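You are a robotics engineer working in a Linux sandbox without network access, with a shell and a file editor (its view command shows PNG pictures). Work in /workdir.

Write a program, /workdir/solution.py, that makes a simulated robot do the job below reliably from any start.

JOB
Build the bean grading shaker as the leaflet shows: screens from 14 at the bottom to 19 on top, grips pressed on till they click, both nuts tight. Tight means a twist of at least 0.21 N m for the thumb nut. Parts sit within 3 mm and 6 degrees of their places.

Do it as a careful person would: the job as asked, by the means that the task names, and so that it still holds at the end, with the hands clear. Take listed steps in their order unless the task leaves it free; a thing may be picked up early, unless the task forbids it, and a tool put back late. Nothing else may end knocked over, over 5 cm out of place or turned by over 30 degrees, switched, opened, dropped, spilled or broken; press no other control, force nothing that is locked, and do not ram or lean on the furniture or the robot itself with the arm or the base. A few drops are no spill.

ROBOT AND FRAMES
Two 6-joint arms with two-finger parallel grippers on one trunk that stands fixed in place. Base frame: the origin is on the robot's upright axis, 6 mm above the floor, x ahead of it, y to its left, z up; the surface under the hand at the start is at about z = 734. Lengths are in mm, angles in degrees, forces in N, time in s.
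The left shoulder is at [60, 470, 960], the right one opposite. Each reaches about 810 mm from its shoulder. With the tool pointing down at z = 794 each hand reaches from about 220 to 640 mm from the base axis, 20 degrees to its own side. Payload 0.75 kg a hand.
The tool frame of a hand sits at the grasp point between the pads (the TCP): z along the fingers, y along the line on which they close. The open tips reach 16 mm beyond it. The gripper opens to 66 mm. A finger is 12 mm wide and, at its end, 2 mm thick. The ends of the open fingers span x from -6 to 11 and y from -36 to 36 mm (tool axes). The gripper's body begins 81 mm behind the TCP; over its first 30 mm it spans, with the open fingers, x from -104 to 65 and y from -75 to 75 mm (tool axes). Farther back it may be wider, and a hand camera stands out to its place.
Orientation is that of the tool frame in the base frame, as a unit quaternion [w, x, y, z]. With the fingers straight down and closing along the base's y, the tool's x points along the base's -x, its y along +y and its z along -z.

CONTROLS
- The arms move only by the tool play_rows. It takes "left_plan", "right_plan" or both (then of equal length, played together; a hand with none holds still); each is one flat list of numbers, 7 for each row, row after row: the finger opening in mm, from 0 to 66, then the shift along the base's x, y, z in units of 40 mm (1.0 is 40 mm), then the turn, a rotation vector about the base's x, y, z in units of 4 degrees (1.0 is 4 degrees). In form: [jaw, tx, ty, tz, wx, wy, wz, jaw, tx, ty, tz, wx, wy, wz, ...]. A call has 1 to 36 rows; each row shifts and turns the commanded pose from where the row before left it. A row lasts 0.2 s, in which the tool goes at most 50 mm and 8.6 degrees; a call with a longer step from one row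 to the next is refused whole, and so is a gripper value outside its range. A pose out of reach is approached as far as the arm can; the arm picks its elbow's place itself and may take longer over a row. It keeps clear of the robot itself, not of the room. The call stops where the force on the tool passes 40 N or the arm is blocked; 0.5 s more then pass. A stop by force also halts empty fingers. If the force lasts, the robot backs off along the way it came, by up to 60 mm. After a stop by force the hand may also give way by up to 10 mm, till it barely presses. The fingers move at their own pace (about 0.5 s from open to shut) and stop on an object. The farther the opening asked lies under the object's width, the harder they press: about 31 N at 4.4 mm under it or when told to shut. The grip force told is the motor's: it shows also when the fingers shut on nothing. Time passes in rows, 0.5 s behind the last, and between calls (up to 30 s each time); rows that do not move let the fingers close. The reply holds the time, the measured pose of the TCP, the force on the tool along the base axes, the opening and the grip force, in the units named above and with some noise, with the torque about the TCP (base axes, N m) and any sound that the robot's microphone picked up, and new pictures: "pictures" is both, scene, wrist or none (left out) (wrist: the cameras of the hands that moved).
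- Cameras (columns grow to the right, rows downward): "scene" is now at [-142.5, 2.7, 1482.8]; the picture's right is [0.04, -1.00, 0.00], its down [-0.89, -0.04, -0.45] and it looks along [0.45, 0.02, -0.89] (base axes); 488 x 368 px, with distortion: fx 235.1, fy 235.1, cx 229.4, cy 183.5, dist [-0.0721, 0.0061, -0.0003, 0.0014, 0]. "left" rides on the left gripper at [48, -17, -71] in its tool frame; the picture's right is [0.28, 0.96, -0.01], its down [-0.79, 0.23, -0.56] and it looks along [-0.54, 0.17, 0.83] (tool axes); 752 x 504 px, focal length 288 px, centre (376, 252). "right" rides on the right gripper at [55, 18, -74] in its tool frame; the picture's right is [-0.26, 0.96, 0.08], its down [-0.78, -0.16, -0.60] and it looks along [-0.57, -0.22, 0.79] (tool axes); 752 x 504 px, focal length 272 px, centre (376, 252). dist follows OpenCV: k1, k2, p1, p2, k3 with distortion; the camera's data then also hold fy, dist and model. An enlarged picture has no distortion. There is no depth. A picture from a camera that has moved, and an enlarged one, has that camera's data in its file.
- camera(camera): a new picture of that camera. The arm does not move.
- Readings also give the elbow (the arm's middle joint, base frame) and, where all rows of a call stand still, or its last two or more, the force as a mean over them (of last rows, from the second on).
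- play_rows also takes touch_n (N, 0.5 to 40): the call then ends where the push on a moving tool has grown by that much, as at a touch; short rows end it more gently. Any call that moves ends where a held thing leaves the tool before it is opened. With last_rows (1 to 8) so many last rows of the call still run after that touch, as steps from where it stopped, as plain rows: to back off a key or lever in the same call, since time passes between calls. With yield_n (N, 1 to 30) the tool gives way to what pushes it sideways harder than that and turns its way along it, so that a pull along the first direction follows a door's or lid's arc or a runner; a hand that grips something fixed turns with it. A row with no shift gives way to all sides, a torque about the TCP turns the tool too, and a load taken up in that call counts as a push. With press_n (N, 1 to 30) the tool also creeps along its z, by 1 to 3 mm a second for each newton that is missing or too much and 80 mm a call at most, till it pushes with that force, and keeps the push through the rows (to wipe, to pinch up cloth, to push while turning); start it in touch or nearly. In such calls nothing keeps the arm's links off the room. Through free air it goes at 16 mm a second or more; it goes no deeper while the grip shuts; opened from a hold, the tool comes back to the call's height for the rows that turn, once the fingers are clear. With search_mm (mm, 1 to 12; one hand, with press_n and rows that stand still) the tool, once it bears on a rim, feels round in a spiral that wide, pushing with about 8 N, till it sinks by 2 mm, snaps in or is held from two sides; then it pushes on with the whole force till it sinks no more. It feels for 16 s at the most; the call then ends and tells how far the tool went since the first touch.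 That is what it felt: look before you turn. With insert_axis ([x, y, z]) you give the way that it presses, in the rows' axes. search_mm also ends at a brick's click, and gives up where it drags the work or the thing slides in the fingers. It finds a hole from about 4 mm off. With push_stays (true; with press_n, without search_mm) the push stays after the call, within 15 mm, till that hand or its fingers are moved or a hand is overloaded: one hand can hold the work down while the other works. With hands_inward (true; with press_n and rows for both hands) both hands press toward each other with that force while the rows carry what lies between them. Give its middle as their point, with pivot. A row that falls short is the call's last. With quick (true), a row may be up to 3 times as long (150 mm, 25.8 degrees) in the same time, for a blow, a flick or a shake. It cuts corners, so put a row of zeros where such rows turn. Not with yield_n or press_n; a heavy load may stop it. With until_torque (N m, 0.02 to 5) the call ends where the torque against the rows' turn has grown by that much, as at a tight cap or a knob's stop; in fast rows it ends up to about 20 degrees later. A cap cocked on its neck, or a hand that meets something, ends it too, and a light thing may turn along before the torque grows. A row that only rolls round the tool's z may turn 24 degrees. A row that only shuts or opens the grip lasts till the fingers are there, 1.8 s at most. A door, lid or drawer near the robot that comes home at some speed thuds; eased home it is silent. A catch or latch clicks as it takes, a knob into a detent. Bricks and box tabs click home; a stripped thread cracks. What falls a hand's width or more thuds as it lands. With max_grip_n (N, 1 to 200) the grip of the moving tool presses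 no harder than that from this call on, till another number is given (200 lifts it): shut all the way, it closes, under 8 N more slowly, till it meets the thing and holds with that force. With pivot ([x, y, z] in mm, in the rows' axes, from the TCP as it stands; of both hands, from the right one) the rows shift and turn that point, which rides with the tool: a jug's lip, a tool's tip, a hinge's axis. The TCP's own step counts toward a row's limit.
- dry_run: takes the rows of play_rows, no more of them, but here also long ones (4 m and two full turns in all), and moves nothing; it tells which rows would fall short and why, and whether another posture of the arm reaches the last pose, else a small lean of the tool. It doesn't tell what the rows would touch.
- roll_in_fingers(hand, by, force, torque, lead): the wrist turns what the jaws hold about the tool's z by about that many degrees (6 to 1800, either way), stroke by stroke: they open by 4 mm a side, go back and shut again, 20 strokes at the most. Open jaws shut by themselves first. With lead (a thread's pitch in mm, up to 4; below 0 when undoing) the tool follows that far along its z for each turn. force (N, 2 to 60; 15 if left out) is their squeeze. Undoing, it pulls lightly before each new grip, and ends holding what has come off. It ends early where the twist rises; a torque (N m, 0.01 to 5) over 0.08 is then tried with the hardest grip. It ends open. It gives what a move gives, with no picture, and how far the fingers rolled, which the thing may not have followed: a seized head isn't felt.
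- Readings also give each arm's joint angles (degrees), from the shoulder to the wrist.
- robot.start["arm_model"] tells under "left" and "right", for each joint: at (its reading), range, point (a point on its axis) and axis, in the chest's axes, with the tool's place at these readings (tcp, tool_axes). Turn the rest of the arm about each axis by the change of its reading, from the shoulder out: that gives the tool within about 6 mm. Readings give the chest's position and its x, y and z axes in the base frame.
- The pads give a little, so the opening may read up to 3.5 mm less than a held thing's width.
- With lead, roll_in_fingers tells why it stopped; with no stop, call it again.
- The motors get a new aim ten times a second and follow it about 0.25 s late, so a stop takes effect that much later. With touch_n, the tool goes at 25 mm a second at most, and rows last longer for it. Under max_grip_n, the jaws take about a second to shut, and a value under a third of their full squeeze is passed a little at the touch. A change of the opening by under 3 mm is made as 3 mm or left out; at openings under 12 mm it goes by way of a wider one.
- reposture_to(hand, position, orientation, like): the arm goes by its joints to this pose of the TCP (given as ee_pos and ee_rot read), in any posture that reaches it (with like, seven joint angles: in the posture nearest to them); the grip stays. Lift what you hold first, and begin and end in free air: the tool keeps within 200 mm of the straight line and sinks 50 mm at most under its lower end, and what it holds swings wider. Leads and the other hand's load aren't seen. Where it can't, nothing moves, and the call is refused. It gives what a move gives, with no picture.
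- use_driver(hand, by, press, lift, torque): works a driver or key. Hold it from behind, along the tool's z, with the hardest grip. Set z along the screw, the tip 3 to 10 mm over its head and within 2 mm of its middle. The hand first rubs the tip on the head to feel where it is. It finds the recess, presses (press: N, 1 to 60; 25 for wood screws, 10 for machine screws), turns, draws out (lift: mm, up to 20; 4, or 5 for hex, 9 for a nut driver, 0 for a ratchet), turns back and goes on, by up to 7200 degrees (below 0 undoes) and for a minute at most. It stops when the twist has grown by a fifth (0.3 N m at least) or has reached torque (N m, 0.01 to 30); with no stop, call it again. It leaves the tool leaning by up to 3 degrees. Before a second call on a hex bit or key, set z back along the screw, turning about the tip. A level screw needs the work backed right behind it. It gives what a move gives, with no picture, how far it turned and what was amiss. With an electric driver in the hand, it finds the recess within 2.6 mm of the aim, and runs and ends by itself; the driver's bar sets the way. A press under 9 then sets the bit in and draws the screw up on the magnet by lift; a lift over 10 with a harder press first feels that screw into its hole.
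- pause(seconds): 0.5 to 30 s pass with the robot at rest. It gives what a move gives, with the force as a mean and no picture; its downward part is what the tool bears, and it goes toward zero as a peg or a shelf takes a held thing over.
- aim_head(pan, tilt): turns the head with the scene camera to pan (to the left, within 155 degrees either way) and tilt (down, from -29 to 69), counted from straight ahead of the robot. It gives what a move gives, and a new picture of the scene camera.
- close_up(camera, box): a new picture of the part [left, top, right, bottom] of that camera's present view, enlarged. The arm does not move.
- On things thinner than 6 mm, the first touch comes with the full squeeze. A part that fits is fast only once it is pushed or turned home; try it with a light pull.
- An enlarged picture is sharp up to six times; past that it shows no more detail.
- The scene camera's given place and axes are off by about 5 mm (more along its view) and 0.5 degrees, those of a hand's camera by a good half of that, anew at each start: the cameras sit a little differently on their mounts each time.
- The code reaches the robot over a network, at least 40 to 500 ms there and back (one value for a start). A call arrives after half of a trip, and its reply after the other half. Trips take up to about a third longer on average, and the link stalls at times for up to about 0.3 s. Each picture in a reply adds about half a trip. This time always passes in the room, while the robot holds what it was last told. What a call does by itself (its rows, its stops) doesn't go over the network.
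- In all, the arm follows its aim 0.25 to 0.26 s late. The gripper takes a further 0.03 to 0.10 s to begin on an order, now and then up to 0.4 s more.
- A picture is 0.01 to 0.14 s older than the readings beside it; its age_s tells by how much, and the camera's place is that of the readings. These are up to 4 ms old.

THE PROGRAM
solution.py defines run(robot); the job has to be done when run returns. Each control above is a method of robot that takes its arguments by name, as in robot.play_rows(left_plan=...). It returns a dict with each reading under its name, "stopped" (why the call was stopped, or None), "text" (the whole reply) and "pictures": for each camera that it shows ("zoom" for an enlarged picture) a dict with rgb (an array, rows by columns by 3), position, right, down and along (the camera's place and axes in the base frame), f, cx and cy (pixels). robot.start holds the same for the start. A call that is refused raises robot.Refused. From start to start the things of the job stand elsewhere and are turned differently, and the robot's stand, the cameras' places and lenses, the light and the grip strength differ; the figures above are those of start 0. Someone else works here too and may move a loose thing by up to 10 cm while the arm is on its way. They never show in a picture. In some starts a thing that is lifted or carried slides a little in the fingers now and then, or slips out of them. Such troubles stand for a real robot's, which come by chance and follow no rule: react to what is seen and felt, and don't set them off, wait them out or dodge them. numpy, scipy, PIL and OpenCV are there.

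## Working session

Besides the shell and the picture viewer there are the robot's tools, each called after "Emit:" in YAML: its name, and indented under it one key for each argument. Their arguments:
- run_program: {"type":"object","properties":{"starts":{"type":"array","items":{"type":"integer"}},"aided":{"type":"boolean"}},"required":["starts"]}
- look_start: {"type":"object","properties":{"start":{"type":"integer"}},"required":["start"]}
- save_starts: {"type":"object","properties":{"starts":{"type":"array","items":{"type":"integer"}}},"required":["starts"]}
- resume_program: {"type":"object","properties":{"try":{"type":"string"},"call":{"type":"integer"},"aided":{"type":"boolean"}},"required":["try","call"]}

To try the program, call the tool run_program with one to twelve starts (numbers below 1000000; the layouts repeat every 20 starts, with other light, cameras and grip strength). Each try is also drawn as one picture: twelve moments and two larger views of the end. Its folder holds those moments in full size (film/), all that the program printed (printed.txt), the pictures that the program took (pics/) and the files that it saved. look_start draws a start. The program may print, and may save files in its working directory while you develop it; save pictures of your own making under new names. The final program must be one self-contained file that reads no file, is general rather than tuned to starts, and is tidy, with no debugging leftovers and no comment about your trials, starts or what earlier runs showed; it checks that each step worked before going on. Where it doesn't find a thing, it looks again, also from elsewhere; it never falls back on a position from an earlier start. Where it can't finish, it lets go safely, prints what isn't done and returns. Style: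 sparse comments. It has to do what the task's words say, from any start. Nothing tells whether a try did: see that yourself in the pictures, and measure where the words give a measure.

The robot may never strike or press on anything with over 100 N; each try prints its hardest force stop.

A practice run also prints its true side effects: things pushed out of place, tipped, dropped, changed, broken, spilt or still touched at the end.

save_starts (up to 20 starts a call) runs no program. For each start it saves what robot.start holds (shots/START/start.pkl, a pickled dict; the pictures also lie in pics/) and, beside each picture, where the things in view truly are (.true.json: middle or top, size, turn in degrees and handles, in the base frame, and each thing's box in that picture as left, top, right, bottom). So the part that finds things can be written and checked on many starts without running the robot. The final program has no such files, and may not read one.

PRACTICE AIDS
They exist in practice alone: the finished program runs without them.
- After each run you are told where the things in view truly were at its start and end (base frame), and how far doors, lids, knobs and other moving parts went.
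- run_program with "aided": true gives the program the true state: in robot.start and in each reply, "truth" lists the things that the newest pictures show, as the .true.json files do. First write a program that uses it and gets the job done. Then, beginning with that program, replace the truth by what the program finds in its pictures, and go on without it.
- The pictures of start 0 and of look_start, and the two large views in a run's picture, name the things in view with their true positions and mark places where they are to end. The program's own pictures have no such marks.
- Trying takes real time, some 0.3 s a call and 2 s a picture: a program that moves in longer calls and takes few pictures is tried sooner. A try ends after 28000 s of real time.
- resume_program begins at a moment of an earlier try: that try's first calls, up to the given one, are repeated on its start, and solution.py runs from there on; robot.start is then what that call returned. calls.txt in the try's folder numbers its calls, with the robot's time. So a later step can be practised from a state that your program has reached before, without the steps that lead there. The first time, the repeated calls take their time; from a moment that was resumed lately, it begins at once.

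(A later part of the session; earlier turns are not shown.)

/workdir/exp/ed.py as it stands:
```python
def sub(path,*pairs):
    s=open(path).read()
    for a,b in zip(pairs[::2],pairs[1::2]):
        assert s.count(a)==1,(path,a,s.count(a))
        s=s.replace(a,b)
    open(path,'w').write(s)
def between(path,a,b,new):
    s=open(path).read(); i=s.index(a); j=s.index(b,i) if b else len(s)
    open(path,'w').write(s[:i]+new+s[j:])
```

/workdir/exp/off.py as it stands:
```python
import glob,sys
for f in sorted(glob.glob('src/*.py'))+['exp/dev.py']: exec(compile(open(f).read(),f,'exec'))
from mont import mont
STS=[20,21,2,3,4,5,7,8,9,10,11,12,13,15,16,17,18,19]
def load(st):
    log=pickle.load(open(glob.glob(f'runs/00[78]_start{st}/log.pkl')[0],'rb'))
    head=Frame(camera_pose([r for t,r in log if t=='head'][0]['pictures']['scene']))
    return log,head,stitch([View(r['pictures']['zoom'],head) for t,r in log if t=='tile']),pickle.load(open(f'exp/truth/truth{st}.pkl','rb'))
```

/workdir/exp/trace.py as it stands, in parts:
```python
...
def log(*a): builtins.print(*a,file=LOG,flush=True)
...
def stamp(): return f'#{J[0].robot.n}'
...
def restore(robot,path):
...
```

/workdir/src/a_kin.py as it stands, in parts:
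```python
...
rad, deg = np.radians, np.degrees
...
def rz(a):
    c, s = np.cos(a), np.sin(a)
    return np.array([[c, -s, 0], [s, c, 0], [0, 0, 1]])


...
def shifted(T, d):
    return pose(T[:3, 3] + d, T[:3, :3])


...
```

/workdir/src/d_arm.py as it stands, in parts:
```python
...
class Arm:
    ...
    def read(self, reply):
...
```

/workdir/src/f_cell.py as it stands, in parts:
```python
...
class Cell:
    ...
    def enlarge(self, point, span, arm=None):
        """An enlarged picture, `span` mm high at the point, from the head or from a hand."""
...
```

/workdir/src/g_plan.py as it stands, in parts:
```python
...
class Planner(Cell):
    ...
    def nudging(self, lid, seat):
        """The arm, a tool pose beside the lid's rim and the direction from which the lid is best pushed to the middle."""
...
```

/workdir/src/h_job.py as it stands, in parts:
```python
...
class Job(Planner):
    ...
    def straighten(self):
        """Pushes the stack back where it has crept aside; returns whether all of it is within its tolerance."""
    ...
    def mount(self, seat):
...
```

```bash
cd /workdir && cat src/b_vision.py; cat exp/dev.py exp/trace.py exp/full.py mk.sh exp/sum.sh exp/plan_all.sh exp/t10.py
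```

```text
# ---------------------------------------------------------------- shapes and edge fitting

def along(a, b, step):
    n = max(1, int(norm(b - a) / step))
    t = (np.arange(n)[:, None] + .5) / n
    return a + t * (b - a), np.tile(unit(b - a), (n, 1))


class Lathe:
    """A solid of revolution; profile rows are (radius, height, makes a visible crease)."""

    def __init__(self, profile, x=0.0):
        self.profile = np.array(profile, float)
        self.at = np.array([x, 0, 0.])
        r, z = self.profile[:, :2].T
        self.middle = self.at + Z * (z.min() + z.max()) / 2
        self.reach = np.hypot(r.max(), np.ptp(z) / 2)

    def edges(self, eye, step):
        out = []
        e = eye - self.at
        for r, z, crease in self.profile:
            if crease:
                a = np.linspace(0, 2 * np.pi, max(10, int(2 * np.pi * r / step)), endpoint=False)
                c, s = np.cos(a), np.sin(a)
                out.append((self.at + np.c_[r * c, r * s, z + 0 * a], np.c_[-s, c, 0 * a]))
        for (r0, z0, _), (r1, z1, _) in zip(self.profile, self.profile[1:]):
            if z1 - z0 < .3 * step:
                continue
            c = (r0 + (r1 - r0) / (z1 - z0) * (e[2] - z0)) / max(np.hypot(e[0], e[1]), 1e-6)
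            for sign in (-1, 1) if abs(c) < .97 else ():
                a = np.arctan2(e[1], e[0]) + sign * np.arccos(c)
                u = np.array([np.cos(a), np.sin(a), 0])
                out.append(along(self.at + r0 * u + z0 * Z, self.at + r1 * u + z1 * Z, step))
        return out

    def blocks(self, P, D, grow):
        P = P - self.at
        hit = np.zeros(len(P), bool)
        least = .5 / norm(D, axis=1)
        with np.errstate(all='ignore'):
            for (r0, z0, _), (r1, z1, _) in zip(self.profile, self.profile[1:]):
                if z0 == z1:
                    t = (z0 - P[:, 2]) / D[:, 2]
                    r = norm(P[:, :2] + t[:, None] * D[:, :2], axis=1)
                    hit |= (t > least) & (t < 1) & (r > min(r0, r1)) & (r < max(r0, r1))
                    continue
                k = (r1 - r0) / (z1 - z0)
                r = r0 + k * (P[:, 2] - z0) + np.sign(z1 - z0) * grow
                a = D[:, 0] ** 2 + D[:, 1] ** 2 - (k * D[:, 2]) ** 2
                b = P[:, 0] * D[:, 0] + P[:, 1] * D[:, 1] - r * k * D[:, 2]
                root = np.sqrt(b * b - a * (P[:, 0] ** 2 + P[:, 1] ** 2 - r * r))
                for t in ((-b - root) / a, (-b + root) / a):
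                    z = P[:, 2] + t * D[:, 2]
                    hit |= (t > least) & (t < 1) & (z > min(z0, z1)) & (z < max(z0, z1))
        return hit

    def cloud(self, step):
        out = [np.zeros((0, 3))]
        for a, b in zip(self.profile, self.profile[1:]):
            if b[1] > a[1]:
                for r, z in np.linspace(a[:2], b[:2], 2 + int((b[1] - a[1]) / step))[int(a[1] > 0):]:
                    t = np.linspace(0, 2 * np.pi, max(6, int(2 * np.pi * r / step)), endpoint=False)
                    out.append(self.at + np.c_[r * np.cos(t), r * np.sin(t), z + 0 * t])
        return np.vstack(out)


class Hull:
    """A convex solid; lines are its visible edges as pairs of corner numbers."""

    def __init__(self, corners, lines=()):
        self.corners = np.array(corners, float)
        self.lines = lines
        self.planes = np.unique(ConvexHull(self.corners).equations.round(5), axis=0)
        self.middle = (self.corners.min(0) + self.corners.max(0)) / 2
        self.reach = norm(self.corners - self.middle, axis=1).max()

    def edges(self, eye, step):
        return [along(self.corners[i], self.corners[j], step) for i, j in self.lines]

    def distance(self, P):
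        return (P @ self.planes[:, :3].T + self.planes[:, 3]).max(1)

    def blocks(self, P, D, grow):
        if self.distance(P[:1] + D[:1])[0] < 8:
            return np.zeros(len(P), bool)
        d = P @ self.planes[:, :3].T + self.planes[:, 3] - grow
        v = D @ self.planes[:, :3].T + 1e-12
        t = -d / v
        return np.where(v < 0, t, 0).max(1).clip(0) < np.where(v > 0, t, 1).min(1).clip(None, 1)

    def cloud(self, step):
        return np.vstack([self.corners] + [P for P, _ in self.edges(None, step)])


BOX_LINES = [(i, i + k) for i in range(8) for k in (1, 2, 4) if not i & k]


def box(xs, ys, zs, lines=()):
    return Hull([(x, y, z) for x in xs for y in ys for z in zs], lines)


class Frame:
    def __init__(self, T, parent=None, shapes=(), name=''):
        self.local, self.parent, self.shapes, self.name = T, parent, shapes, name

    @property
    def T(self):
        return self.local if self.parent is None else self.parent.T @ self.local

    @T.setter
    def T(self, T):
        self.local = T if self.parent is None else inv(self.parent.T) @ T

    @property
    def p(self):
        return self.T[:3, 3].copy()

    def attach(self, parent):
        T = self.T
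        self.parent = parent
        self.T = T

    def rides_on(self, other):
        return self is other or (self.parent is not None and self.parent.rides_on(other))


class View(Frame):
    """A picture, fixed to the frame of its camera."""

    def __init__(self, picture, camera, blockers=()):
        super().__init__(np.eye(4), camera)
        self.blockers = blockers
        self.rgb = np.ascontiguousarray(picture['rgb'])
        self.smooth = cv2.GaussianBlur(self.rgb.astype(np.float32), (0, 0), .7)
        self.f = float(picture['f'])
        self.centre = np.array([picture['cx'] - .5, picture['cy'] - .5], np.float32)
        self.size = np.array(self.rgb.shape[1::-1])

    def freeze(self):
        """Keeps the picture where it was taken when the robot moves on."""
        self.attach(None)
        self.blockers = [Frame(inv(self.T) @ b.T, self, b.shapes) for b in self.blockers]
        return self

    def pixels(self, C):
        return self.f * C[..., :2] / np.maximum(C[..., 2:], 1) + self.centre

    def project(self, P):
        return self.pixels(apply(inv(self.T), P))

    def inside(self, uv, border=3):
        return np.all((uv > border) & (uv < self.size - 1 - border), axis=-1)

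    def on_level(self, uv, z):
        d = (np.asarray(uv, float) - self.centre) / self.f
        d = np.concatenate([d, np.ones_like(d[..., :1])], -1) @ self.T[:3, :3].T
        return self.p + d * ((z - self.p[2]) / d[..., 2:])

    def colours(self, uv):
        uv = np.asarray(uv, np.float32)
        flat = uv.reshape(-1, uv.shape[-2], 2)
        out = cv2.remap(self.smooth, flat, None, cv2.INTER_LINEAR, borderMode=cv2.BORDER_REPLICATE)
        return out.reshape(*uv.shape[:-1], 3)

    @cached_property
    def edge_map(self):
        """How far each pixel is from an edge, for eight edge directions."""
        root = np.sqrt(self.smooth + 12) * 22
        gx, gy = cv2.Sobel(root, -1, 1, 0) / 8, cv2.Sobel(root, -1, 0, 1) / 8
        best = np.argmax(gx * gx + gy * gy, 2)[..., None]
        gx, gy = np.take_along_axis(gx, best, 2)[..., 0], np.take_along_axis(gy, best, 2)[..., 0]
        low = max(1.5, 2.5 * np.median(np.hypot(gx, gy)))
        edge = cv2.Canny((gx * 50).astype(np.int16), (gy * 50).astype(np.int16), 50 * low, 90 * low, None, True) > 0
        angle = np.arctan2(gy, gx)
        masks = [edge & (np.abs(np.sin(angle - k * np.pi / 8)) < .33) for k in range(8)]
        return np.array([cv2.distanceTransform((~m).astype(np.uint8), cv2.DIST_L2, 3) for m in masks])

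    def nearness(self, uv, normal, spread):
        way = np.round(np.arctan2(normal[:, 1], normal[:, 0]) * 8 / np.pi).astype(int) % 8
        u, v = (uv[..., 0] + .5).astype(np.int32), (uv[..., 1] + .5).astype(np.int32)
        uc, vc = u.clip(0, self.size[0] - 1), v.clip(0, self.size[1] - 1)
        return np.where((u == uc) & (v == vc), 1 / (1 + (self.edge_map[way, vc, uc] / spread) ** 2), .35)


def unhidden(view, P, bodies):
    eye = view.p
    ok = view.inside(view.project(P)) & ((P - eye) @ view.T[:3, 2] > 15)
    for body in dict.fromkeys([*bodies, *view.blockers]) if ok.any() else ():
        back = inv(body.T)
        Q = apply(back, P)
        D = apply(back, eye) - Q
        for s in body.shapes:
            t = (np.sum((s.middle - Q) * D, 1) / np.sum(D * D, 1)).clip(0, 1)
            near = np.flatnonzero(ok & (norm(Q + t[:, None] * D - s.middle, axis=1) < s.reach + 1))
            if len(near):
                ok[near] = ~s.blocks(Q[near], D[near], -.03)
    return ok


def outline(view, body, others, spacing):
    """The body's unhidden edge points in the world, with their pixels and normals in the picture."""
    T = body.T
    e = apply(inv(T), view.p)
    lines = [line for s in body.shapes for line in s.edges(e, max(.6, spacing * norm(e - s.middle) / view.f))]
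    P = apply(T, np.vstack([a for a, _ in lines]))
    ok = unhidden(view, P, [body, *others])
    P, tangent = P[ok], np.vstack([b for _, b in lines])[ok] @ T[:3, :3].T
    uv = view.project(P)
    return P, uv, unit((view.project(P + .1 * tangent) - uv)[:, ::-1] * [1, -1])


def edge_candidates(view, uv, normal, reach, keep=5):
    """Offsets along each normal at which the colour changes, and how clearly."""
    s = np.arange(-reach - 1.5, reach + 1.6, .5)
    line = uv[:, None] + s[:, None] * normal[:, None]
    side = (normal[:, ::-1] * [1, -1])[:, None]
    c = sum(view.colours(line + k * side) for k in (-1.3, 0, 1.3)) / 3
    g = norm(c[:, 2:] - c[:, :-2], axis=2)
    clear = g * np.sqrt(130 / (c[:, 1:-1].mean(2) + 20))
    lo, mid, hi = g[:, :-2], g[:, 1:-1], g[:, 2:]
    peak = (mid > lo) & (mid >= hi)
    offset = s[2:-2] + .25 * (lo - hi) / np.minimum(lo - 2 * mid + hi, -1e-6) * peak
    strength = np.where(peak, (clear[:, 1:-1] - 2.5).clip(0), 0)
    best = np.argsort(-strength, 1)[:, :keep]
    strength = np.take_along_axis(strength, best, 1)
    return np.take_along_axis(offset, best, 1), strength / (strength + 6)


class Free:
    """A frame that a fit may move, with its spread in mm and degrees along the axes of `about`."""

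    def __init__(self, frame, mm, degrees, about=None):
        self.frame, self.first = frame, frame.local
        self.offset = np.eye(4) if about is None else inv(frame.T) @ about
        self.sigma = np.r_[np.ones(3) * mm, rad(np.ones(3) * degrees)] + 1e-6
        self.x = np.zeros(6)

    def set(self, x):
        self.x = x
        self.frame.local = self.first @ self.offset @ pose(x[:3], rot(x[3:])) @ inv(self.offset)

    def sign(self, view, body):
        return int(body.rides_on(self.frame)) - int(view.rides_on(self.frame))

    def slopes(self, P, g):
        A = self.frame.T @ self.offset
        R = A[:3, :3] @ rot(-self.x[3:])
        return np.c_[g @ R, np.cross(P - A[:3, 3], g) @ R]


def fit(pairs, frees, others, reaches=(6, 2.5), spacing=4):
    """Moves the free frames till the bodies' edges lie on the pictures' edges; returns their covariance."""
    prior = 1 / np.concatenate([f.sigma for f in frees]) ** 2
    H = np.diag(prior)
    for reach in reaches:
        seen = []
        for view, body in pairs:
            P, uv, n = outline(view, body, others, spacing)
            if len(P):
                offset, strength = edge_candidates(view, uv, n, reach)
                strength /= 1 + len(P) * (.04 * view.f / norm(P.mean(0) - view.p)) ** 2
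                seen.append((view, body, apply(inv(body.T), P), n, np.sum(uv * n, 1)[:, None] + offset, strength))
        for width in np.geomspace(reach * .6, max(.5, reach * .2), 5):
            x = np.concatenate([f.x for f in frees])
            H, b = np.diag(prior), -prior * x
            for view, body, local, n, targets, strength in seen:
                P, V = apply(body.T, local), view.T
                C = apply(inv(V), P)
                miss = targets - np.sum(view.pixels(C) * n, 1)[:, None]
                weight = strength / (1 + (miss / width) ** 2 / 2) ** 2
                pick = np.argmax(weight, 1)[:, None]
                miss, weight = np.take_along_axis(miss, pick, 1)[:, 0], np.take_along_axis(weight, pick, 1)[:, 0]
                depth = np.maximum(C[:, 2:], 10)
                g = (np.c_[n, -np.sum(n * C[:, :2] / depth, 1)] * view.f / depth) @ V[:3, :3].T
                signs = [f.sign(view, body) for f in frees]
                columns = np.flatnonzero(np.repeat(signs, 6))
                if len(columns):
                    J = np.hstack([s * f.slopes(P, g) for s, f in zip(signs, frees) if s])
                    H[np.ix_(columns, columns)] += J.T @ (J * weight[:, None])
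                    b[columns] += J.T @ (weight * miss)
            for f, part in zip(frees, (x + np.linalg.solve(H, b)).reshape(-1, 6)):
                f.set(part)
    return np.linalg.inv(H)


def support(pairs, others, within=1.3):
    """The share of the expected edge points that the pictures confirm, and their number."""
    good = []
    for view, body in pairs:
        P, uv, n = outline(view, body, others, 3)
        if len(P):
            offset, strength = edge_candidates(view, uv, n, within + 1, 2)
            good.append(((np.abs(offset) < within) & (strength > .2)).any(1))
    good = np.concatenate(good) if good else np.zeros(0)
    return (good.mean() if len(good) else 0.0), len(good)


def search(pairs, free, others, tries=3000, points=260, seed=0):
    """A coarse search over one frame's whole spread, by annealed sampling."""
    rng = np.random.default_rng(seed)
    free.set(np.zeros(6))
    A = free.frame.T @ free.offset
    groups = {}
    for view, body in pairs:
        if free.sign(view, body):
            P, _, n = outline(view, body, others, 4)
            groups.setdefault((view, free.sign(view, body)), []).append(np.c_[apply(inv(A), P), n])
    groups = {key: np.vstack(rows) for key, rows in groups.items()}
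    total = sum(len(rows) for rows in groups.values())
    if total < 8:
        return 0.0
    groups = {key: rows[rng.random(len(rows)) < points / total].astype(np.float32) for key, rows in groups.items()}
    total = sum(len(rows) for rows in groups.values())
    x = rng.normal(size=(tries, 6)) * free.sigma
    x[0] = 0
    for spread in (10, 7, 5, 3.5, 2.5, 1.8, 1.5):
        R = rot(x[:, 3:])
        score = np.zeros(len(x))
        for (view, sign), rows in groups.items():
            M = inv(view.T) @ A
            turn = R if sign > 0 else R.transpose(0, 2, 1)
            move = x[:, :3] if sign > 0 else -np.einsum('kij,kj->ki', turn, x[:, :3])
            C = rows[:, :3] @ (M[:3, :3] @ turn).transpose(0, 2, 1).astype(np.float32)
            C += apply(M, move)[:, None].astype(np.float32)
            score += view.nearness(view.pixels(C), rows[:, 3:], spread).sum(1) / total
        score -= .002 * np.sum((x / free.sigma) ** 2, 1)
        order = np.argsort(-score)
        best, top = x[order[0]], score[order[0]]
        elite = x[order[:tries // 40]]
        a, b, c = rng.integers(len(elite), size=(3, tries // 2))
        x = elite[a] + (elite[b] - elite[c]) * rng.uniform(0, .6, (len(a), 1))
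        x = np.vstack([elite, x + rng.normal(size=x.shape) * free.sigma * .012 * spread])
    free.set(best)
    return top



import pickle,time,traceback,copy,os
np.set_printoptions(precision=2,suppress=True,linewidth=190)
def draw(view,bodies,others,k=2,spacing=4):
    im=cv2.resize(view.rgb[...,::-1],None,fx=k,fy=k,interpolation=cv2.INTER_CUBIC)
    for b in bodies:
        P,uv,n=outline(view,b,others,spacing)
        for u in uv: cv2.circle(im,tuple(int(v) for v in ((u+.5)*k-.5)*16),12,(255,0,255),-1,cv2.LINE_AA,4)
    return im
def extra(r):
    return [l for l in r['text'].split('\n') if not l.startswith(('left_','right_','chest','head pan','time','left joints','right joints'))]
def f1(v,n=1): return '['+' '.join(f'{x:.{n}f}' for x in np.ravel(v))+']'

import builtins
LOG=open('log.txt','w'); BRIEF=[]
def log(*a): builtins.print(*a,file=LOG,flush=True)
def f1(v,n=1): return ('['+' '.join(f'{x:.{n}f}' for x in np.ravel(v))+']').replace('-0.0 ','0 ').replace('0.0 ','0 ') if n!=1 else '['+' '.join('0' if abs(x)<.05 else f'{x:.1f}' for x in np.ravel(v))+']'
TRUTH=[]; LIMIT=6500
def true(name,p):
    ts=sorted([t for t in TRUTH if name in t['name']],key=lambda t:norm(np.array(t['centre'])-p))
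    return f"{f1(ts[0]['centre'],0)} yaw {ts[0]['yaw']} tilt {ts[0]['tilt']}" if ts else '?'
class Spy:
    def __init__(s,r,n=0): s.r=r; s.n=n; s.start=r.start; s.Refused=r.Refused; s.t=0; s.pics=0
    def __getattr__(s,k):
        if k.startswith('__'): raise AttributeError(k)
        def f(**kw):
            if time.time()-T00>LIMIT: raise SystemExit('dev time limit')
            try: out=getattr(s.r,k)(**kw)
            except s.Refused as e: log('REFUSED',k,e); raise
            s.n+=1; s.t=out.get('time',s.t); s.pics+=len(out.get('pictures',()))
            if out.get('truth') and out.get('pictures'): TRUTH[:]=out['truth']
            e=[l for l in extra(out) if not l.startswith(('Picture','picture','done','Done','ok','stops so far'))] if k not in('camera','close_up') else []
            if e and 'torque grew' not in e[0] or len(e)>1: log(f'#{s.n} NOTE {k}',[x[:170] for x in e],*([[out.get(a+b) for b in ('_gripper_width','_ee_pos')] for a in SHOULDER if a+'_plan' in kw] if out['stopped'] else []))
            return out
        return f
J=[None]; T00=time.time(); VIEWS=[]
def wrap_(cls,name,after=None,before=None):
    old=getattr(cls,name)
    def new(self,*a,**k):
        if before: before(self,*a,**k)
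        out=old(self,*a,**k)
        if after: after(self,out,*a,**k)
        return out
    setattr(cls,name,new)
def stamp(): return f'#{J[0].robot.n}'
def rel(A,B): return f1(B[:3,3]-A[:3,3])+f1(deg(rotvec(B[:3,:3]@A[:3,:3].T)))
def t_init(s,*a):
    Exception.__init__(s,*a); 'torque grew' in str(a[0]) or log(stamp(),'TROUBLE',str(a[0])[:70],'<'+'<'.join([f.name for f in traceback.extract_stack()[::-1] if f.name not in('new','t_init')][:5]))
Trouble.__init__=t_init
def gc0(c):
    import sys
    if not isinstance(sys.exc_info()[1],Trouble): log('TROUBLE ERROR',traceback.format_exc())
wrap_(Job,'get_clear',None,gc0)
wrap_(Cell,'__init__',None,lambda c,r:(J.__setitem__(0,c),setattr(c,'robot',r)))
wrap_(Cell,'hand_view',lambda c,v,*a,**k:VIEWS.append(v)); wrap_(Cell,'enlarge',lambda c,v,*a,**k:VIEWS.append(v))
PRE={}
def at_seat(c,part):
    seats=[s for s in c.seats if s.name==part.name and norm((s.p-part.p)[:2])<30]
    return ['SEAT',f1(part.p-seats[0].p),f1(deg(part.T[:2,2]))] if seats else []
def dump(c,part,arm=None):
    ims=[cv2.resize(draw(v,c.parts,c.parts,1,6),(int(v.size[0]*504/v.size[1]),504)) for v in VIEWS]
    if not ims: return
    cv2.imwrite(f'o{c.robot.n:04d}.jpg',np.hstack(ims),[1,90])
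    pickle.dump(dict(scale=c.scale,pre=PRE,parts=[(p.kind,p.name,p.colour,p.T) for p in c.parts],i=c.parts.index(part),links=[(l.T,[s.corners for s in l.shapes]) for l in c.links],side=arm and arm.side,q=arm and arm.q,
        views=[(cv2.imencode('.png',v.rgb)[1],v.f,v.centre,v.T) for v in VIEWS]),open(f'o{c.robot.n:04d}.pkl','wb'))
def m0(c,arm,part,*a,**k): VIEWS.clear(); PRE.update(tool=arm.tool.T,part=part.local,base=c.base.T,world=[(p.kind,p.name,p.colour,p.T) for p in c.parts])
def m1(c,out,arm,part,*a,**k):
    P0=PRE['part'] if part.parent is None else part.parent.T@PRE['part']
    log(stamp(),f'see {out:.2f} tool',rel(PRE['tool'],arm.tool.T),'part',rel(P0,part.T),'base',f1((c.base.p-PRE['base'][:3,3])[:2]),*at_seat(c,part),true('nut',part.middle) if part.kind=='nut' and TRUTH else '')
    if out<.9 or len(VIEWS)>1: dump(c,part,arm)
wrap_(Cell,'measure',m1,m0)
def si1(c,out,part,seat):
    log(stamp(),'SITS',out,*at_seat(c,part),[round(support([(v,part)],c.parts,1.8)[0],2).item() for v in VIEWS if support([(v,part)],c.parts,1.8)[1]],true('',part.middle)); dump(c,part)
wrap_(Job,'sits',si1,lambda *a:VIEWS.clear())
wrap_(Cell,'overview',lambda c,v:PRE.update(ov=None) or OV.__setitem__(0,v)); OV=[None]
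def r1(c,out,*a):
    new=[(p.name,f1(p.p,0),round(deg(np.arccos(p.T[2,2].clip(-1,1))))) for p in c.parts if p not in RV]; gone=[p.name for p in RV if p not in c.parts]; VIEWS.clear()
    if new or gone or norm(c.base.p-PRE['b'])>1:
        log(stamp(),'REVIEW gone',gone,'new',new,'base',f1(c.base.p-PRE['b'])); cv2.imwrite(f'r{c.robot.n:04d}.jpg',draw(OV[0],c.parts,c.parts,1,5),[1,92])
RV=[]
wrap_(Cell,'review',r1,lambda c,v:RV.__setitem__(slice(None),c.parts))
wrap_(Cell,'follow_base',lambda c,o,v:log(stamp(),'  base',f1(c.base.p-PRE['b']),'%.2f'%support([(v,p) for p in c.shaker()],c.parts,1.8)[0]),lambda c,v:PRE.update(b=c.base.p))
def shear():
    g=lambda n:np.array([t['centre'] for t in TRUTH if n in t['name']] or [[np.nan]*3])[0]
    return f1((g('lid')-g('bar'))[:2],0)+'~'+f1(J[0].seats[9].offset(J[0].seats[9].part)[:2])
wrap_(Arm,'stroke',lambda a,o,ps,j,w:log(stamp(),' stroke',len(ps),'wary' if w else 'TEST',f1(o[0]),'%.2f'%o[1],shear()))
wrap_(Planner,'nudging',lambda c,o,*a:log(stamp(),'NOTE nudge',shear(),o[0] and (o[0].side[0],lean_of(o[1]),f1(o[2][:2]))))
wrap_(Job,'straighten',lambda c,o:log(stamp(),'NOTE straight',o,shear()))
def f_after(a,out,path,pace=25,free=True,push=0,**k):
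    if not free: log(stamp(),' push',push,'miss',rel(a.place(path[-1]),a.tool.T),'F',f1(a.force,0),f't6 {a.moment@a.tool.T[:3,2]/a.tool.T[2,2]:.2f}','w',a.width)
wrap_(Arm,'follow',f_after)
def s0(a,*x,**k): PRE['n']=a.robot.n
def s1(a,out,T,within=1,*x,**k):
    if within<1.3 and a.robot.n>PRE['n']: log(stamp(),' settle',a.robot.n-PRE['n'],rel(T,a.tool.T),'q',f1(deg(a.q),0),f'b {abs(deg(a.bias)).max():.1f}')
wrap_(Arm,'settle',s1,s0)
wrap_(Arm,'grip',lambda a,o,w,*k: w==0 and log(stamp(),' shut',a.width,a.reply[a.side+'_finger_force']))
def lean_of(G): return f'{deg(np.arccos(-G[2,2]))*np.sign(-G[2,0]):.0f}'
wrap_(Job,'pick',None,lambda c,a,p,G,*x:log(stamp(),'PICK',f1(p.p[:2],0),a.side[0],lean_of(G)+'aside'*bool(p.radius<20 and abs(inv(G)[1,3])>5)))
wrap_(Planner,'sweep',lambda c,o,*a:log(stamp(),'SWEEP',o[0].side[0],lean_of(o[1]),len(o[2])))
def save(c,seat):
    log(stamp(),'STEP',c.seats.index(seat),seat.name,f'(t{c.robot.t:.0f} w{time.time()-T00:.0f} pics {c.robot.pics} base {f1(c.base.p[:2])})')
    v=c.first[0]
    pickle.dump(dict(n=c.robot.n,scale=c.scale,parts=[(p.kind,p.name,p.colour,p.T,p.parent is not None) for p in c.parts],seats=[c.parts.index(s.part) if s.part else -1 for s in c.seats],head=c.head.T,whole=dict(c.whole),clutter=(c.clutter,c.uneven),
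        first=(cv2.imencode('.jpg',v.rgb,[1,97])[1],v.f,v.centre,c.first[1]),
        arms=[dict(aim=a.aim,error=a.error,jaw=a.jaw,bias=a.bias,mount=a.mount,reply={k:v for k,v in a.reply.items() if k!='pictures'},sightings=[(q,v.T,C) for q,v,C in a.sightings]) for a in c.arms],start=dict(c.robot.start)),open(f'step{c.seats.index(seat)}.pkl','wb'))
wrap_(Job,'mount',None,save)
def restore(robot,path):
    d=pickle.load(open(path,'rb'))
    class Fake:
        start=d['start']; Refused=KeyError
        def reposture_to(s,**k): return s.start
    c=Job(Fake()); c.robot=Spy(robot or Fake(),d['n']); c.robot.start=d['start']; c.scale=d['scale']; c.head=Frame(d['head']); c.whole=d['whole']; c.clutter,c.uneven=d['clutter']
    c.parts=[Part(k,n,col,c.scale,T) for k,n,col,T,_ in d['parts']]; c.base=[p for p in c.parts if p.kind=='base'][0]; c.seats=seats_on(c.base)
    if 'first' in d:
        im,f,ce,pl=d['first']; c.first=(View(dict(rgb=cv2.imdecode(im,1),f=f,cx=ce[0]+.5,cy=ce[1]+.5),c.head),pl)
    for s,i in zip(c.seats,d['seats']):
        if i>=0: s.part=c.parts[i]; s.part.attach(c.base); s.done=True
    for a,e in zip(c.arms,d['arms']):
        a.robot=c.robot; a.aim,a.error,a.jaw,a.bias=e['aim'],e['error'],e['jaw'],e['bias']; a.sightings=[(q,Frame(T),C) for q,T,C in e['sightings']]; a.calibrate(); a.read(e['reply'])
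    return c
def sv1(c,out):
    log(stamp(),'SURVEY',len(c.parts),f'scale {c.scale:.4f}',[len(a.sightings) for a in c.arms]); cv2.imwrite('survey.jpg',draw(c.first[0],c.parts,c.parts,1,5),[1,92])
wrap_(Job,'survey',sv1)
_run=run
def run(robot):
    _run(Spy(robot)); c=J[0]
    log(stamp(),'END',sum(bool(s.part) for s in c.seats),f'(t{c.robot.t:.0f} w{time.time()-T00:.0f})')
    if c.base: cv2.imwrite('end.jpg',c.enlarge(c.base.middle,330).rgb[...,::-1])
cat src/*.py exp/dev.py exp/trace.py exp/$1.py > solution.py && python3 -m py_compile solution.py
for d in "$@"; do echo "== $d"; grep -E "STEP|TROUBLE|PICK|NOTE|REFUSED|REVIEW|SITS False|SWEEP|SURVEY|END|Error" $d/log.txt | grep -v "heard: snap" | sed -E 's/^(#[0-9]+) STEP ([0-9]+).*/|\2\1/; s/^#[0-9]+ PICK \[[^]]*\] //; s/NOTE play_rows //' | cut -c1-120 | uniq | head -70 | tr '\n' ' '; echo; done
export OPENBLAS_NUM_THREADS=1
(python3 exp/t10.py 20 21 2 3 4 5 7 8 9 26 34 > /tmp/a.txt 2>&1 &  python3 exp/t10.py 10 11 12 13 15 16 17 18 19 > /tmp/b.txt 2>&1; wait); cat /tmp/a.txt /tmp/b.txt | sed -E 's/ e[0-9]+ [0-9]+//g; s/ \| / /g; s/[a-z]{2}:[lr][-+][0-9]+ [0-3]\.[0-9] /. /g' | tail -30
exec(open('exp/off.py').read())
class Fake:
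    Refused=KeyError
    def __init__(s,log): s.start=log[0][1]; s.log=log
    def reposture_to(s,**k): return s.start
def world(st):
    if st in (26,34):
        d=pickle.load(open(f'runs/022_start{st}/step0.pkl','rb')); c=Planner(Fake([(0,d['start'])])); c.scale=d['scale']; c.clutter,c.uneven=d['clutter']
        c.parts=[Part(k,n,col,c.scale,T) for k,n,col,T,_ in d['parts']]; c.base=[p for p in c.parts if p.kind=='base'][0]; c.seats=seats_on(c.base)
        for a in c.arms: put(a,a.home)
        return c
    log=pickle.load(open(glob.glob(f'runs/00[78]_start{st}/log.pkl')[0],'rb'))
    c=Planner(Fake(log)); s,ps,vs,C=pickle.load(open(f'exp/ba/ba{st}.pkl','rb'))
    c.scale=s; c.parts=[Part(k,n,col,s,T) for k,n,col,T in ps]; c.base=[p for p in c.parts if p.kind=='base'][0]; c.seats=seats_on(c.base)
    c.sides=[]
    for row in vs[1:]:
        pic,T=row[:2]; a=c.arms[int(abs(pic['f']-c.robot.start['pictures']['left']['f'])>.01)]; a.tool.T=T@inv(a.mount); c.sides.append(View(pic,a.camera,[a.tool,*a.fingers]).freeze())
    c.ov=View(vs[0][0],Frame(vs[0][1])); c.head=c.ov.parent; c.clutter,c.uneven=clutter(c.ov,c.parts,c.sides)
    for a in c.arms: put(a,pose([330,470*a.sign,1080],rz(rad(-65*a.sign))@DOWN))
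    return c
def put(a,T):
    a.q=a.solve(T,-5); a.tool.T=T; a.forearm.T=forearm_pose(T,a.q)
if __name__=='__main__':
  for st in [int(a) for a in sys.argv[1:]] or STS:
    c=world(st); out=[]; t0=time.time(); tr=0
    for seat in c.seats:
        part=min([p for p in c.parts if p.name==seat.name and p.parent is None],key=lambda p:p.p[1]*np.sign(seat.local[0,3]))
        cost,a,G=c.plan(part,seat)
        if cost>5:
            r=c.relay(part,seat,min(cost,30)-2.5)
            if r:
                out.append(f'[{cost:.0f} {r[0].side[0]}>{r[2][0,3]:.0f},{r[2][1,3]:.0f}]'); part.T=r[2]; cost,a,G=c.plan(part,seat)
        if a is None:
            with suppress(Trouble):
                d=c.freeing(part,seat); out.append('SLIDE'+f1(d,0)+str([round(c.touching(s.part,s,holds(s.part))[0],1) for s in c.seats[:2]])); c.base.T=shifted(c.base.T,d); cost,a,G=c.plan(part,seat)
        if a is None: out.append(f'{part.kind[:3]}:NONE')
        else:
            _,yaw=c.placing(a,part,G,seat); park=a.tool.T; t1=time.time(); n=''
            lean=deg(np.arccos(-G[2,2]))*np.sign(-G[2,0]); qs=a.solve(shifted(seat.over(seat.depth,yaw)@G,0))
            try:
                a.jaw=a.width=part.width+PLAY; T=shifted(part.T@G,HOVER*Z); n+=str(len(c.route(a,a.solve(T)))); put(a,T)
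                part.T=T@inv(G); part.attach(a.tool); a.held=part; a.jaw=a.width=part.width
                T=shifted(seat.over(0,yaw)@G,seat.approach(part)[0]); n+=str(len(c.route(a,a.solve(T))))
            except Trouble: n+='X'; print('ROUTE',st,n,f1(part.p,0),f1(deg(a.q),0),f1(deg(a.solve(T)),0),[f1(clearance(a,q,a.jaw,c.obstacles(a),a.held and (a.held.local,a.held.hull),TABLE+25),0) for q in (a.q,a.solve(T))])
            a.held=None; put(a,park); tr+=time.time()-t1
            out.append(f'{part.kind[:2]}:{a.side[0]}{lean:+.0f} {cost:.1f} e{deg(qs[2]):.0f} {n}')
        part.attach(c.base); part.T=seat.T; seat.part=part
    print(st,' | '.join(out),f'{time.time()-t0-tr:.0f}s {tr:.0f}s',len(c.clutter),flush=True)
```

```bash
cd /workdir && python3 - <<'E'
exec(open('exp/ed.py').read())
s=open('exp/t10.py').read()
i=s.index("        if a is None:\n            with suppress"); j=s.index("        if a is None: out.append")
s=s[:i]+s[j:]
s=s.replace("    print(st,' | '.join(out)","""    lid=c.seats[9]; nn=''
    for ang in range(0,360,45):
        lid.part.T=shifted(lid.T,3*rz(rad(ang))@X); a,T,side=c.nudging(lid.part,lid)
        nn+=' -' if a is None else f' {a.side[0]}{deg(np.arccos(np.clip(side@rz(rad(ang))@X,-1,1))):.0f}'
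    out.append('N'+nn)
    print(st,' | '.join(out)""")
open('exp/t10.py','w').write(s)
E
time sh exp/plan_all.sh; tail -12 exp/e11.py
```

```text
20 . [12 r>474,-450] . . sc:l+52 5.7 . sc:r-40 4.6 . sc:l+52 4.4 . . ba:r-40 4.8 . . nu:l+48 4.1 . N r45 l60 r15 r0 r0 r0 r30 r15 16s 4s 8890
21 . [inf r>361,-368] . . . . . . . . . . . . . . N r30 l0 l30 l0 l0 r0 r30 r0 13s 3s 5978
2 [8 l>352,402] . [inf r>255,-300] . . . . . . . . . . . . . . N l45 l0 l30 l0 l0 l0 r30 r0 16s 11s 9336
3 [7 l>424,358] . . . . . . . . . . . . . . . N l45 l0 l30 l0 l0 r0 r30 r0 12s 5s 8973
4 . . . sc:l+52 5.7 . . . sc:l+56 5.9 . . . . . nu:l+48 4.4 . N r45 r60 r15 r0 r0 r0 r30 r0 18s 8s 9665
5 . . . . . . . . . . . . . . . N r45 l60 l15 l0 l0 r0 r15 r15 13s 5s 12411
7 . [8 r>344,-298] . . . . . . . . . . . . . . N r45 l15 l15 l0 l0 l0 r30 r15 12s 4s 7406
8 . [inf r>431,-296] . . . . . . . . . . . . . . N r45 l60 l15 l0 l0 r0 r30 r15 14s 4s 6310
9 . [inf r>529,-275] . . sc:l+56 4.2 . sc:l+56 4.1 . sc:l+56 4.2 . . . . . . . N r30 l0 r30 l0 r0 r0 r15 r60 13s 5s 7813
26 . . . . . . . . . . . . . . . N l45 l0 l30 l0 l0 r0 r30 r0 10s 4s 3337
34 . . . . . . sc:l+56 6.9 . . . . . . . nu:r+44 4.5 N l45 l0 l30 l0 l0 l0 l15 l60 13s 5s 3620
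10 . . . . . . . . . . [7 r>396,-208] . . . . . N l30 l15 l15 l0 l0 l0 l30 r15 14s 4s 7712
11 . [inf r>348,-454] . . [8 l>424,44] . . sc:r+64 7.6 . [6 l>382,72] . . . . bu:l+48 6.8 . [5 l>368,-12] . . N r30 r60 r15 r0 r0 r0 r30 r0 33s 7s 9161
12 gr:l-48 5.3 . . [6 l>340,170] . . sc:l+56 6.3 . [6 l>382,128] . . . ba:l+52 5.1 buf:NONE . . . N l60 l15 r45 r0 r0 r0 r15 r60 30s 4s 7217
13 . . . . . . . . . . . . . . . N r30 l0 l30 l0 l0 r0 r15 r15 10s 5s 7332
15 . gr:r+60 5.8 . . . . sc:l-48 4.9 . . . ba:l-44 5.3 . . . . N l45 l0 l30 l0 l0 l0 l15 r60 15s 6s 8414
16 . . . . . . . . . . [7 l>396,254] . . . . . N l30 l0 l15 l0 l0 l0 r15 r60 13s 5s 9246
17 gr:l+60 4.6 . . [5 l>326,72] . . sc:l+56 4.9 . sc:l+56 4.1 . . . . . . . N r45 l0 r30 r0 r0 r0 r30 r0 18s 5s 10038
18 [5 l>395,316] . . . . . . . . . . ba:l+52 4.6 . . . . N r45 l60 l15 l0 l0 r0 r30 r0 12s 4s 6986
19 [7 l>486,322] . [inf r>406,-339] . . . . sc:l+48 4.7 . . . . ba:l+52 6.2 . . . . N r45 l60 l15 l0 r0 r0 r30 r0 17s 5s 8938
        held=held+1 if stopped and seat.height(nut)<1 else 0
        arm.follow([arm.solve(at(y),-3) for y in yaws[::-1] if deg(yaws[0]-y)<=turned],36)
        if held>=3: break
    self.measure(arm,nut,[.3,.3,1],[.5,.5,0],learn=False)
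    log('   STACK',stack(self))
    seat.tight=True
    arm.leave([35*Z])
Job.screw=screw
def run(robot):
    c=restore(robot,'/workdir/runs/022_start22/step13.pkl')
    for s in c.seats[13:]: c.mount(s)
    cv2.imwrite('end.jpg',c.enlarge(c.base.middle,330).rgb[...,::-1])
real	3m35.942s
user	7m2.277s
sys	0m1.926s
```

```bash
cd /workdir && cat > exp/e12.py <<'E'
def run(robot):
    c=restore(robot,'/workdir/runs/025_start35/step14.pkl')
    c.straighten()
    c.mount(c.seats[14]); c.straighten()
    log(stamp(),'END',f'(t{c.robot.t:.0f} w{time.time()-T00:.0f})')
    cv2.imwrite('end.jpg',c.enlarge(c.base.middle,330).rgb[...,::-1])
E
sh mk.sh e12; cp -r src /tmp/src_v5; ls runs | tail -3
```

```text
025_start30
025_start31
025_start35
```

Emit:
resume_program:
  try: "025_start35"
  call: 773
  aided: true

```text
start 35: the program ran to its end; ended at 2207 s after 569 calls; force stops 0; side effects: none; picture: runs/026_start35/film.png
truly, at the start (base frame, mm): catch pan middle [334.0, -160.0, 757.0], turned -86.0 degrees; blue grading screen middle [437.0, 296.0, 757.0], turned -87.0 degrees; red grading screen middle [451.0, -222.0, 757.0], turned -98.0 degrees; yellow grading screen middle [586.0, 143.0, 757.0], turned -107.0 degrees; green grading screen middle [607.0, 13.0, 757.0], turned -93.0 degrees; black grading screen middle [419.0, 452.0, 757.0], turned -99.0 degrees; white grading screen middle [558.0, -115.0, 757.0], turned -115.0 degrees; shaker lid middle [317.0, 262.0, 755.0], turned -108.0 degrees; clamp bar middle [322.0, 30.0, 755.0], turned 101.0 degrees; rubber buffer middle [562.0, 328.0, 748.0], turned 155.0 degrees; rubber buffer middle [543.0, -193.0, 748.0], turned 131.0 degrees; thumb nut middle [538.0, 405.0,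 748.0], turned 74.0 degrees; shaker grip middle [308.0, 416.0, 755.0], turned -179.0 degrees; thumb nut middle [418.0, -73.0, 748.0], turned 77.0 degrees; shaker grip middle [346.0, -243.0, 755.0], turned -159.0 degrees; wooden ribs middle [311.0, 46.0, 744.0], turned -86.0 degrees
truly, at the end (base frame, mm): catch pan middle [423.0, 82.0, 775.0], turned -18.0 degrees; blue grading screen middle [424.0, 82.0, 802.0], turned 146.0 degrees; red grading screen middle [423.0, 82.0, 828.0], turned -157.0 degrees; yellow grading screen middle [423.0, 82.0, 855.0], turned -23.0 degrees; green grading screen middle [423.0, 83.0, 881.0], turned -119.0 degrees; black grading screen middle [424.0, 82.0, 908.0], turned 165.0 degrees; white grading screen middle [424.0, 82.0, 934.0], turned -159.0 degrees; shaker lid middle [423.0, 82.0, 959.0], turned 173.0 degrees; clamp bar middle [423.0, 82.0, 982.0], turned 94.0 degrees; rubber buffer middle [419.0, 145.0, 996.0], turned 72.0 degrees; rubber buffer middle [427.0, 17.0, 996.0], turned 94.0 degrees; thumb nut middle [418.0, 146.0, 1012.0], turned -81.0 degrees; shaker grip middle [416.0, 180.0, 781.0], turned 72.0 degrees; thumb nut middle [427.0, 18.0, 1011.0], turned 48.0 degrees; shaker grip middle [429.0, -16.0, 781.0], turned -77.0 degrees; stirring paddle middle [296.0, 509.0, 768.0], turned -26.0 degrees
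```

```bash
cd /workdir; grep -vE " push | settle| shut" runs/026_start35/log.txt | cut -c1-150 | awk '/see/{n++; if(n>22) next} {print}' | head -110
```

```text
#774 NOTE nudge [2 1]~[1.8 1.8] ('l', '-50', '[0.5 0.9]')
#777 see 0.99 tool [0.8 -0.3 -0.7][-0.2 -0.1 0.2] part [-0.3 -0.2 0][0 0 0] base [0.1 0] SEAT [1.5 1.6 0] [0 0] 
#780 see 1.00 tool [0.4 0.1 0.1][0 0.4 -0.1] part [0.3 0 0][0 0 0] base [-0.1 0] SEAT [1.8 1.6 0] [0 0] 
#783 see 0.99 tool [0.3 0.5 0.2][0.1 0.1 0] part [0.2 0 0][0 0 0] base [-0.1 0] SEAT [2.0 1.5 0] [0 0] 
#786 see 0.98 tool [0.1 -0.1 0.1][0 0.1 -0.1] part [0.1 0 0][0 0 0] base [0 0] SEAT [2.0 1.5 0] [0 0] 
#789 see 0.99 tool [0 0 -0.1][0 -0.1 0] part [0 0 0][0 0 0] base [0 0] SEAT [2.1 1.5 0] [0 0] 
#792 see 0.98 tool [0 -0.1 0][0 0 0] part [0 0 0][0 0 0] base [0 0] SEAT [2.1 1.5 0] [0 0] 
#795 see 0.98 tool [-0.1 0 0][0 0 0] part [0 0 0][0 0 0] base [-0.1 0] SEAT [2.0 1.5 0] [0 0] 
#798 see 0.98 tool [-0.2 0.2 -0.1][0 0 0] part [0 -0.1 0][0 0 0] base [0.1 0] SEAT [2.0 1.5 0] [0 0] 
#801 see 0.98 tool [-0.2 -0.1 0][0 0 0] part [0 0 0][0 0 0] base [-0.1 0] SEAT [2.0 1.4 0] [0 0] 
#804 see 0.98 tool [0 0 0][0 0 0] part [0 0 0][0 0 0] base [0 0] SEAT [2.0 1.4 0] [0 0] 
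#807 see 0.98 tool [0 0 0][0 0 0] part [0 0 0][0 0 0] base [0 0] SEAT [2.0 1.4 0] [0 0] 
#810 see 0.99 tool [0 0.1 0][0 0 0] part [0 0 0][0 0 0] base [0 0] SEAT [2.0 1.4 0] [0 0] 
#813 see 0.98 tool [0 0 0][0 0 0] part [0 0 0][0 0 0] base [0 0] SEAT [1.9 1.4 0] [0 0] 
#816 see 0.99 tool [0.1 0 0][0 0 0] part [0 0 0][0 0 0] base [0 0] SEAT [1.9 1.3 0] [0 0] 
#819 see 0.98 tool [0 0 0][0 0 0] part [0 0 0][0 0 0] base [0 0] SEAT [2.0 1.3 0] [0 0] 
TROUBLE ERROR NoneType: None

#824 NOTE nudge [2 0]~[2.2 1.7] ('l', '-50', '[0.6 0.8]')
#827 see 1.00 tool [0.1 0.3 -1.0][-0.2 0 0.4] part [-0.3 0 0][0 0 0] base [0.3 0.1] SEAT [1.9 1.7 0] [0 0] 
#831 see 1.00 tool [0.5 0.2 0.5][0.1 -0.2 0.2] part [0 -0.1 0][0 0 0] base [0 0] SEAT [1.9 1.6 0] [0 0] 
#834 see 1.00 tool [-0.1 0.1 -0.4][-0.1 -0.1 -0.2] part [0 0 0][0 0 0] base [0.1 0] SEAT [1.9 1.6 0] [0 0] 
#837 see 1.00 tool [-0.1 -0.3 0][0 0 0] part [0 0 0][0 0 0] base [0 0] SEAT [1.9 1.6 0] [0 0] 
#840 see 1.00 tool [0.2 0 -0.1][0 -0.1 -0.1] part [0 -0.1 0][0 0 0] base [0 0] SEAT [1.9 1.6 0] [0 0] 
#843 see 1.00 tool [0.1 -0.1 0.1][0 -0.1 0] part [0 0 0][0 0 0] base [0 0] SEAT [1.9 1.5 0] [0 0] 
#846 see 1.00 tool [0 0.1 0][0 0 0] part [-0.1 0 0][0 0 0] base [0 0] SEAT [1.8 1.5 0] [0 0] 
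TROUBLE ERROR NoneType: None

#875 NOTE nudge [1 0]~[2.0 1.6] ('l', '-50', '[0.6 0.8]')
TROUBLE ERROR NoneType: None

#926 NOTE nudge [1 -1]~[1.5 0.3] ('l', '-50', '[0.8 0.7]')
TROUBLE ERROR NoneType: None

#957 NOTE straight True [1 -1]~[1.3 0.2]
#957 STEP 14 thumb nut (t1510 w2799 pics 113 base [417.8 86.3])
#957 PICK [406 -72] r 44
#1000 SWEEP l 32 11
#1011  stroke 1 wary [-0.1] 0.02 [1 -1]~[1.7 0.6]
#1018  stroke 1 wary [0] 0.00 [1 0]~[1.8 0.6]
#1025  stroke 1 wary [-0.1] -0.12 [1 -1]~[1.7 0.8]
#1030  stroke 1 wary [0] -0.07 [1 -1]~[1.7 0.8]
#1035  stroke 1 wary [0] -0.07 [1 -1]~[1.7 0.9]
#1043  stroke 1 wary [0] -0.10 [1 -1]~[1.7 0.8]
#1049  stroke 1 wary [-0.1] -0.04 [1 0]~[1.7 0.8]
#1054  stroke 1 wary [0] 0.04 [1 0]~[1.7 0.7]
#1060  stroke 1 wary [0] -0.15 [1 0]~[1.7 0.7]
#1065  stroke 1 wary [0] -0.09 [1 0]~[1.7 0.6]
#1071  stroke 1 wary [-0.1] 0.02 [1 0]~[1.7 0.6]
#1076  stroke 1 wary [-0.1] -0.15 [0 0]~[1.7 0.7]
#1082  stroke 1 wary [0] -0.05 [0 0]~[1.6 0.7]
#1087  stroke 1 wary [0] -0.06 [0 -1]~[1.6 0.6]
#1093  stroke 1 wary [-0.1] -0.12 [0 -1]~[1.6 0.6]
#1098  stroke 1 wary [0] 0.02 [0 -1]~[1.6 0.6]
#1103  stroke 5 wary [-0.1] 0.04 [1 -1]~[1.6 0.6]
#1115  stroke 4 TEST [0 0 0 0] 0.01 [1 -1]~[1.5 0.7]
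#1128  stroke 5 wary [0 0 0 0 0] 0.06 [1 -1]~[1.6 0.5]
#1139  stroke 5 wary [0 0 0 0 0] -0.00 [1 0]~[1.6 0.5]
#1148  stroke 5 wary [0 0 -0.1] 0.09 [1 -1]~[1.6 0.2]
#1158  stroke 4 TEST [0 0 0 0] 0.09 [1 -1]~[1.7 0.3]
#1166  stroke 5 wary [0 -0.1] 0.04 [1 -1]~[1.6 0.3]
#1177  stroke 4 TEST [0 -0.1 0 0] 0.02 [1 -1]~[1.6 0.1]
#1184  stroke 5 wary [-0.1] -0.00 [1 -1]~[1.7 0]
#1194  stroke 4 TEST [0 0 -0.1 0] 0.19 [1 -1]~[1.7 0.1]
#1205  stroke 5 wary [0 0 0 0 0] 0.03 [1 -1]~[1.7 0]
#1212  stroke 5 wary [0 0 -0.1] 0.09 [1 -1]~[1.6 0]
#1225  stroke 4 TEST [0 0 0 0] 0.04 [1 -1]~[1.7 0.1]
#1235  stroke 5 wary [0 0 0 0 0] 0.08 [1 0]~[1.6 0]
#1241  stroke 5 wary [0 -0.1] 0.03 [1 0]~[1.6 -0.1]
#1253  stroke 4 TEST [0 0 0 -0.3] 0.15 [1 -1]~[1.7 -0.2]
#1259  stroke 5 wary [-0.6] 0.28 [1 -1]~[1.7 -0.2]
#1270  stroke 4 TEST [-0.2 -0.3 -0.1 0.2] 0.53 [1 -1]~[1.8 -0.3]
#1280  stroke 4 TEST [-0.2 -0.4 0.3 0.3] 0.37 [1 -1]~[1.8 -0.4]
#1288   base [-4.0 -2.0 0] 0.96
#1288 REVIEW gone [] new [] base [-4.0 -2.0 0]
#1289 NOTE nudge [1 -1]~[2.3 -1.2] ('r', '-50', '[0.7 -0.7]')
TROUBLE ERROR NoneType: None

#1341 NOTE straight True [0 0]~[1.1 0]
#1341 END (t2206 w4785)
```

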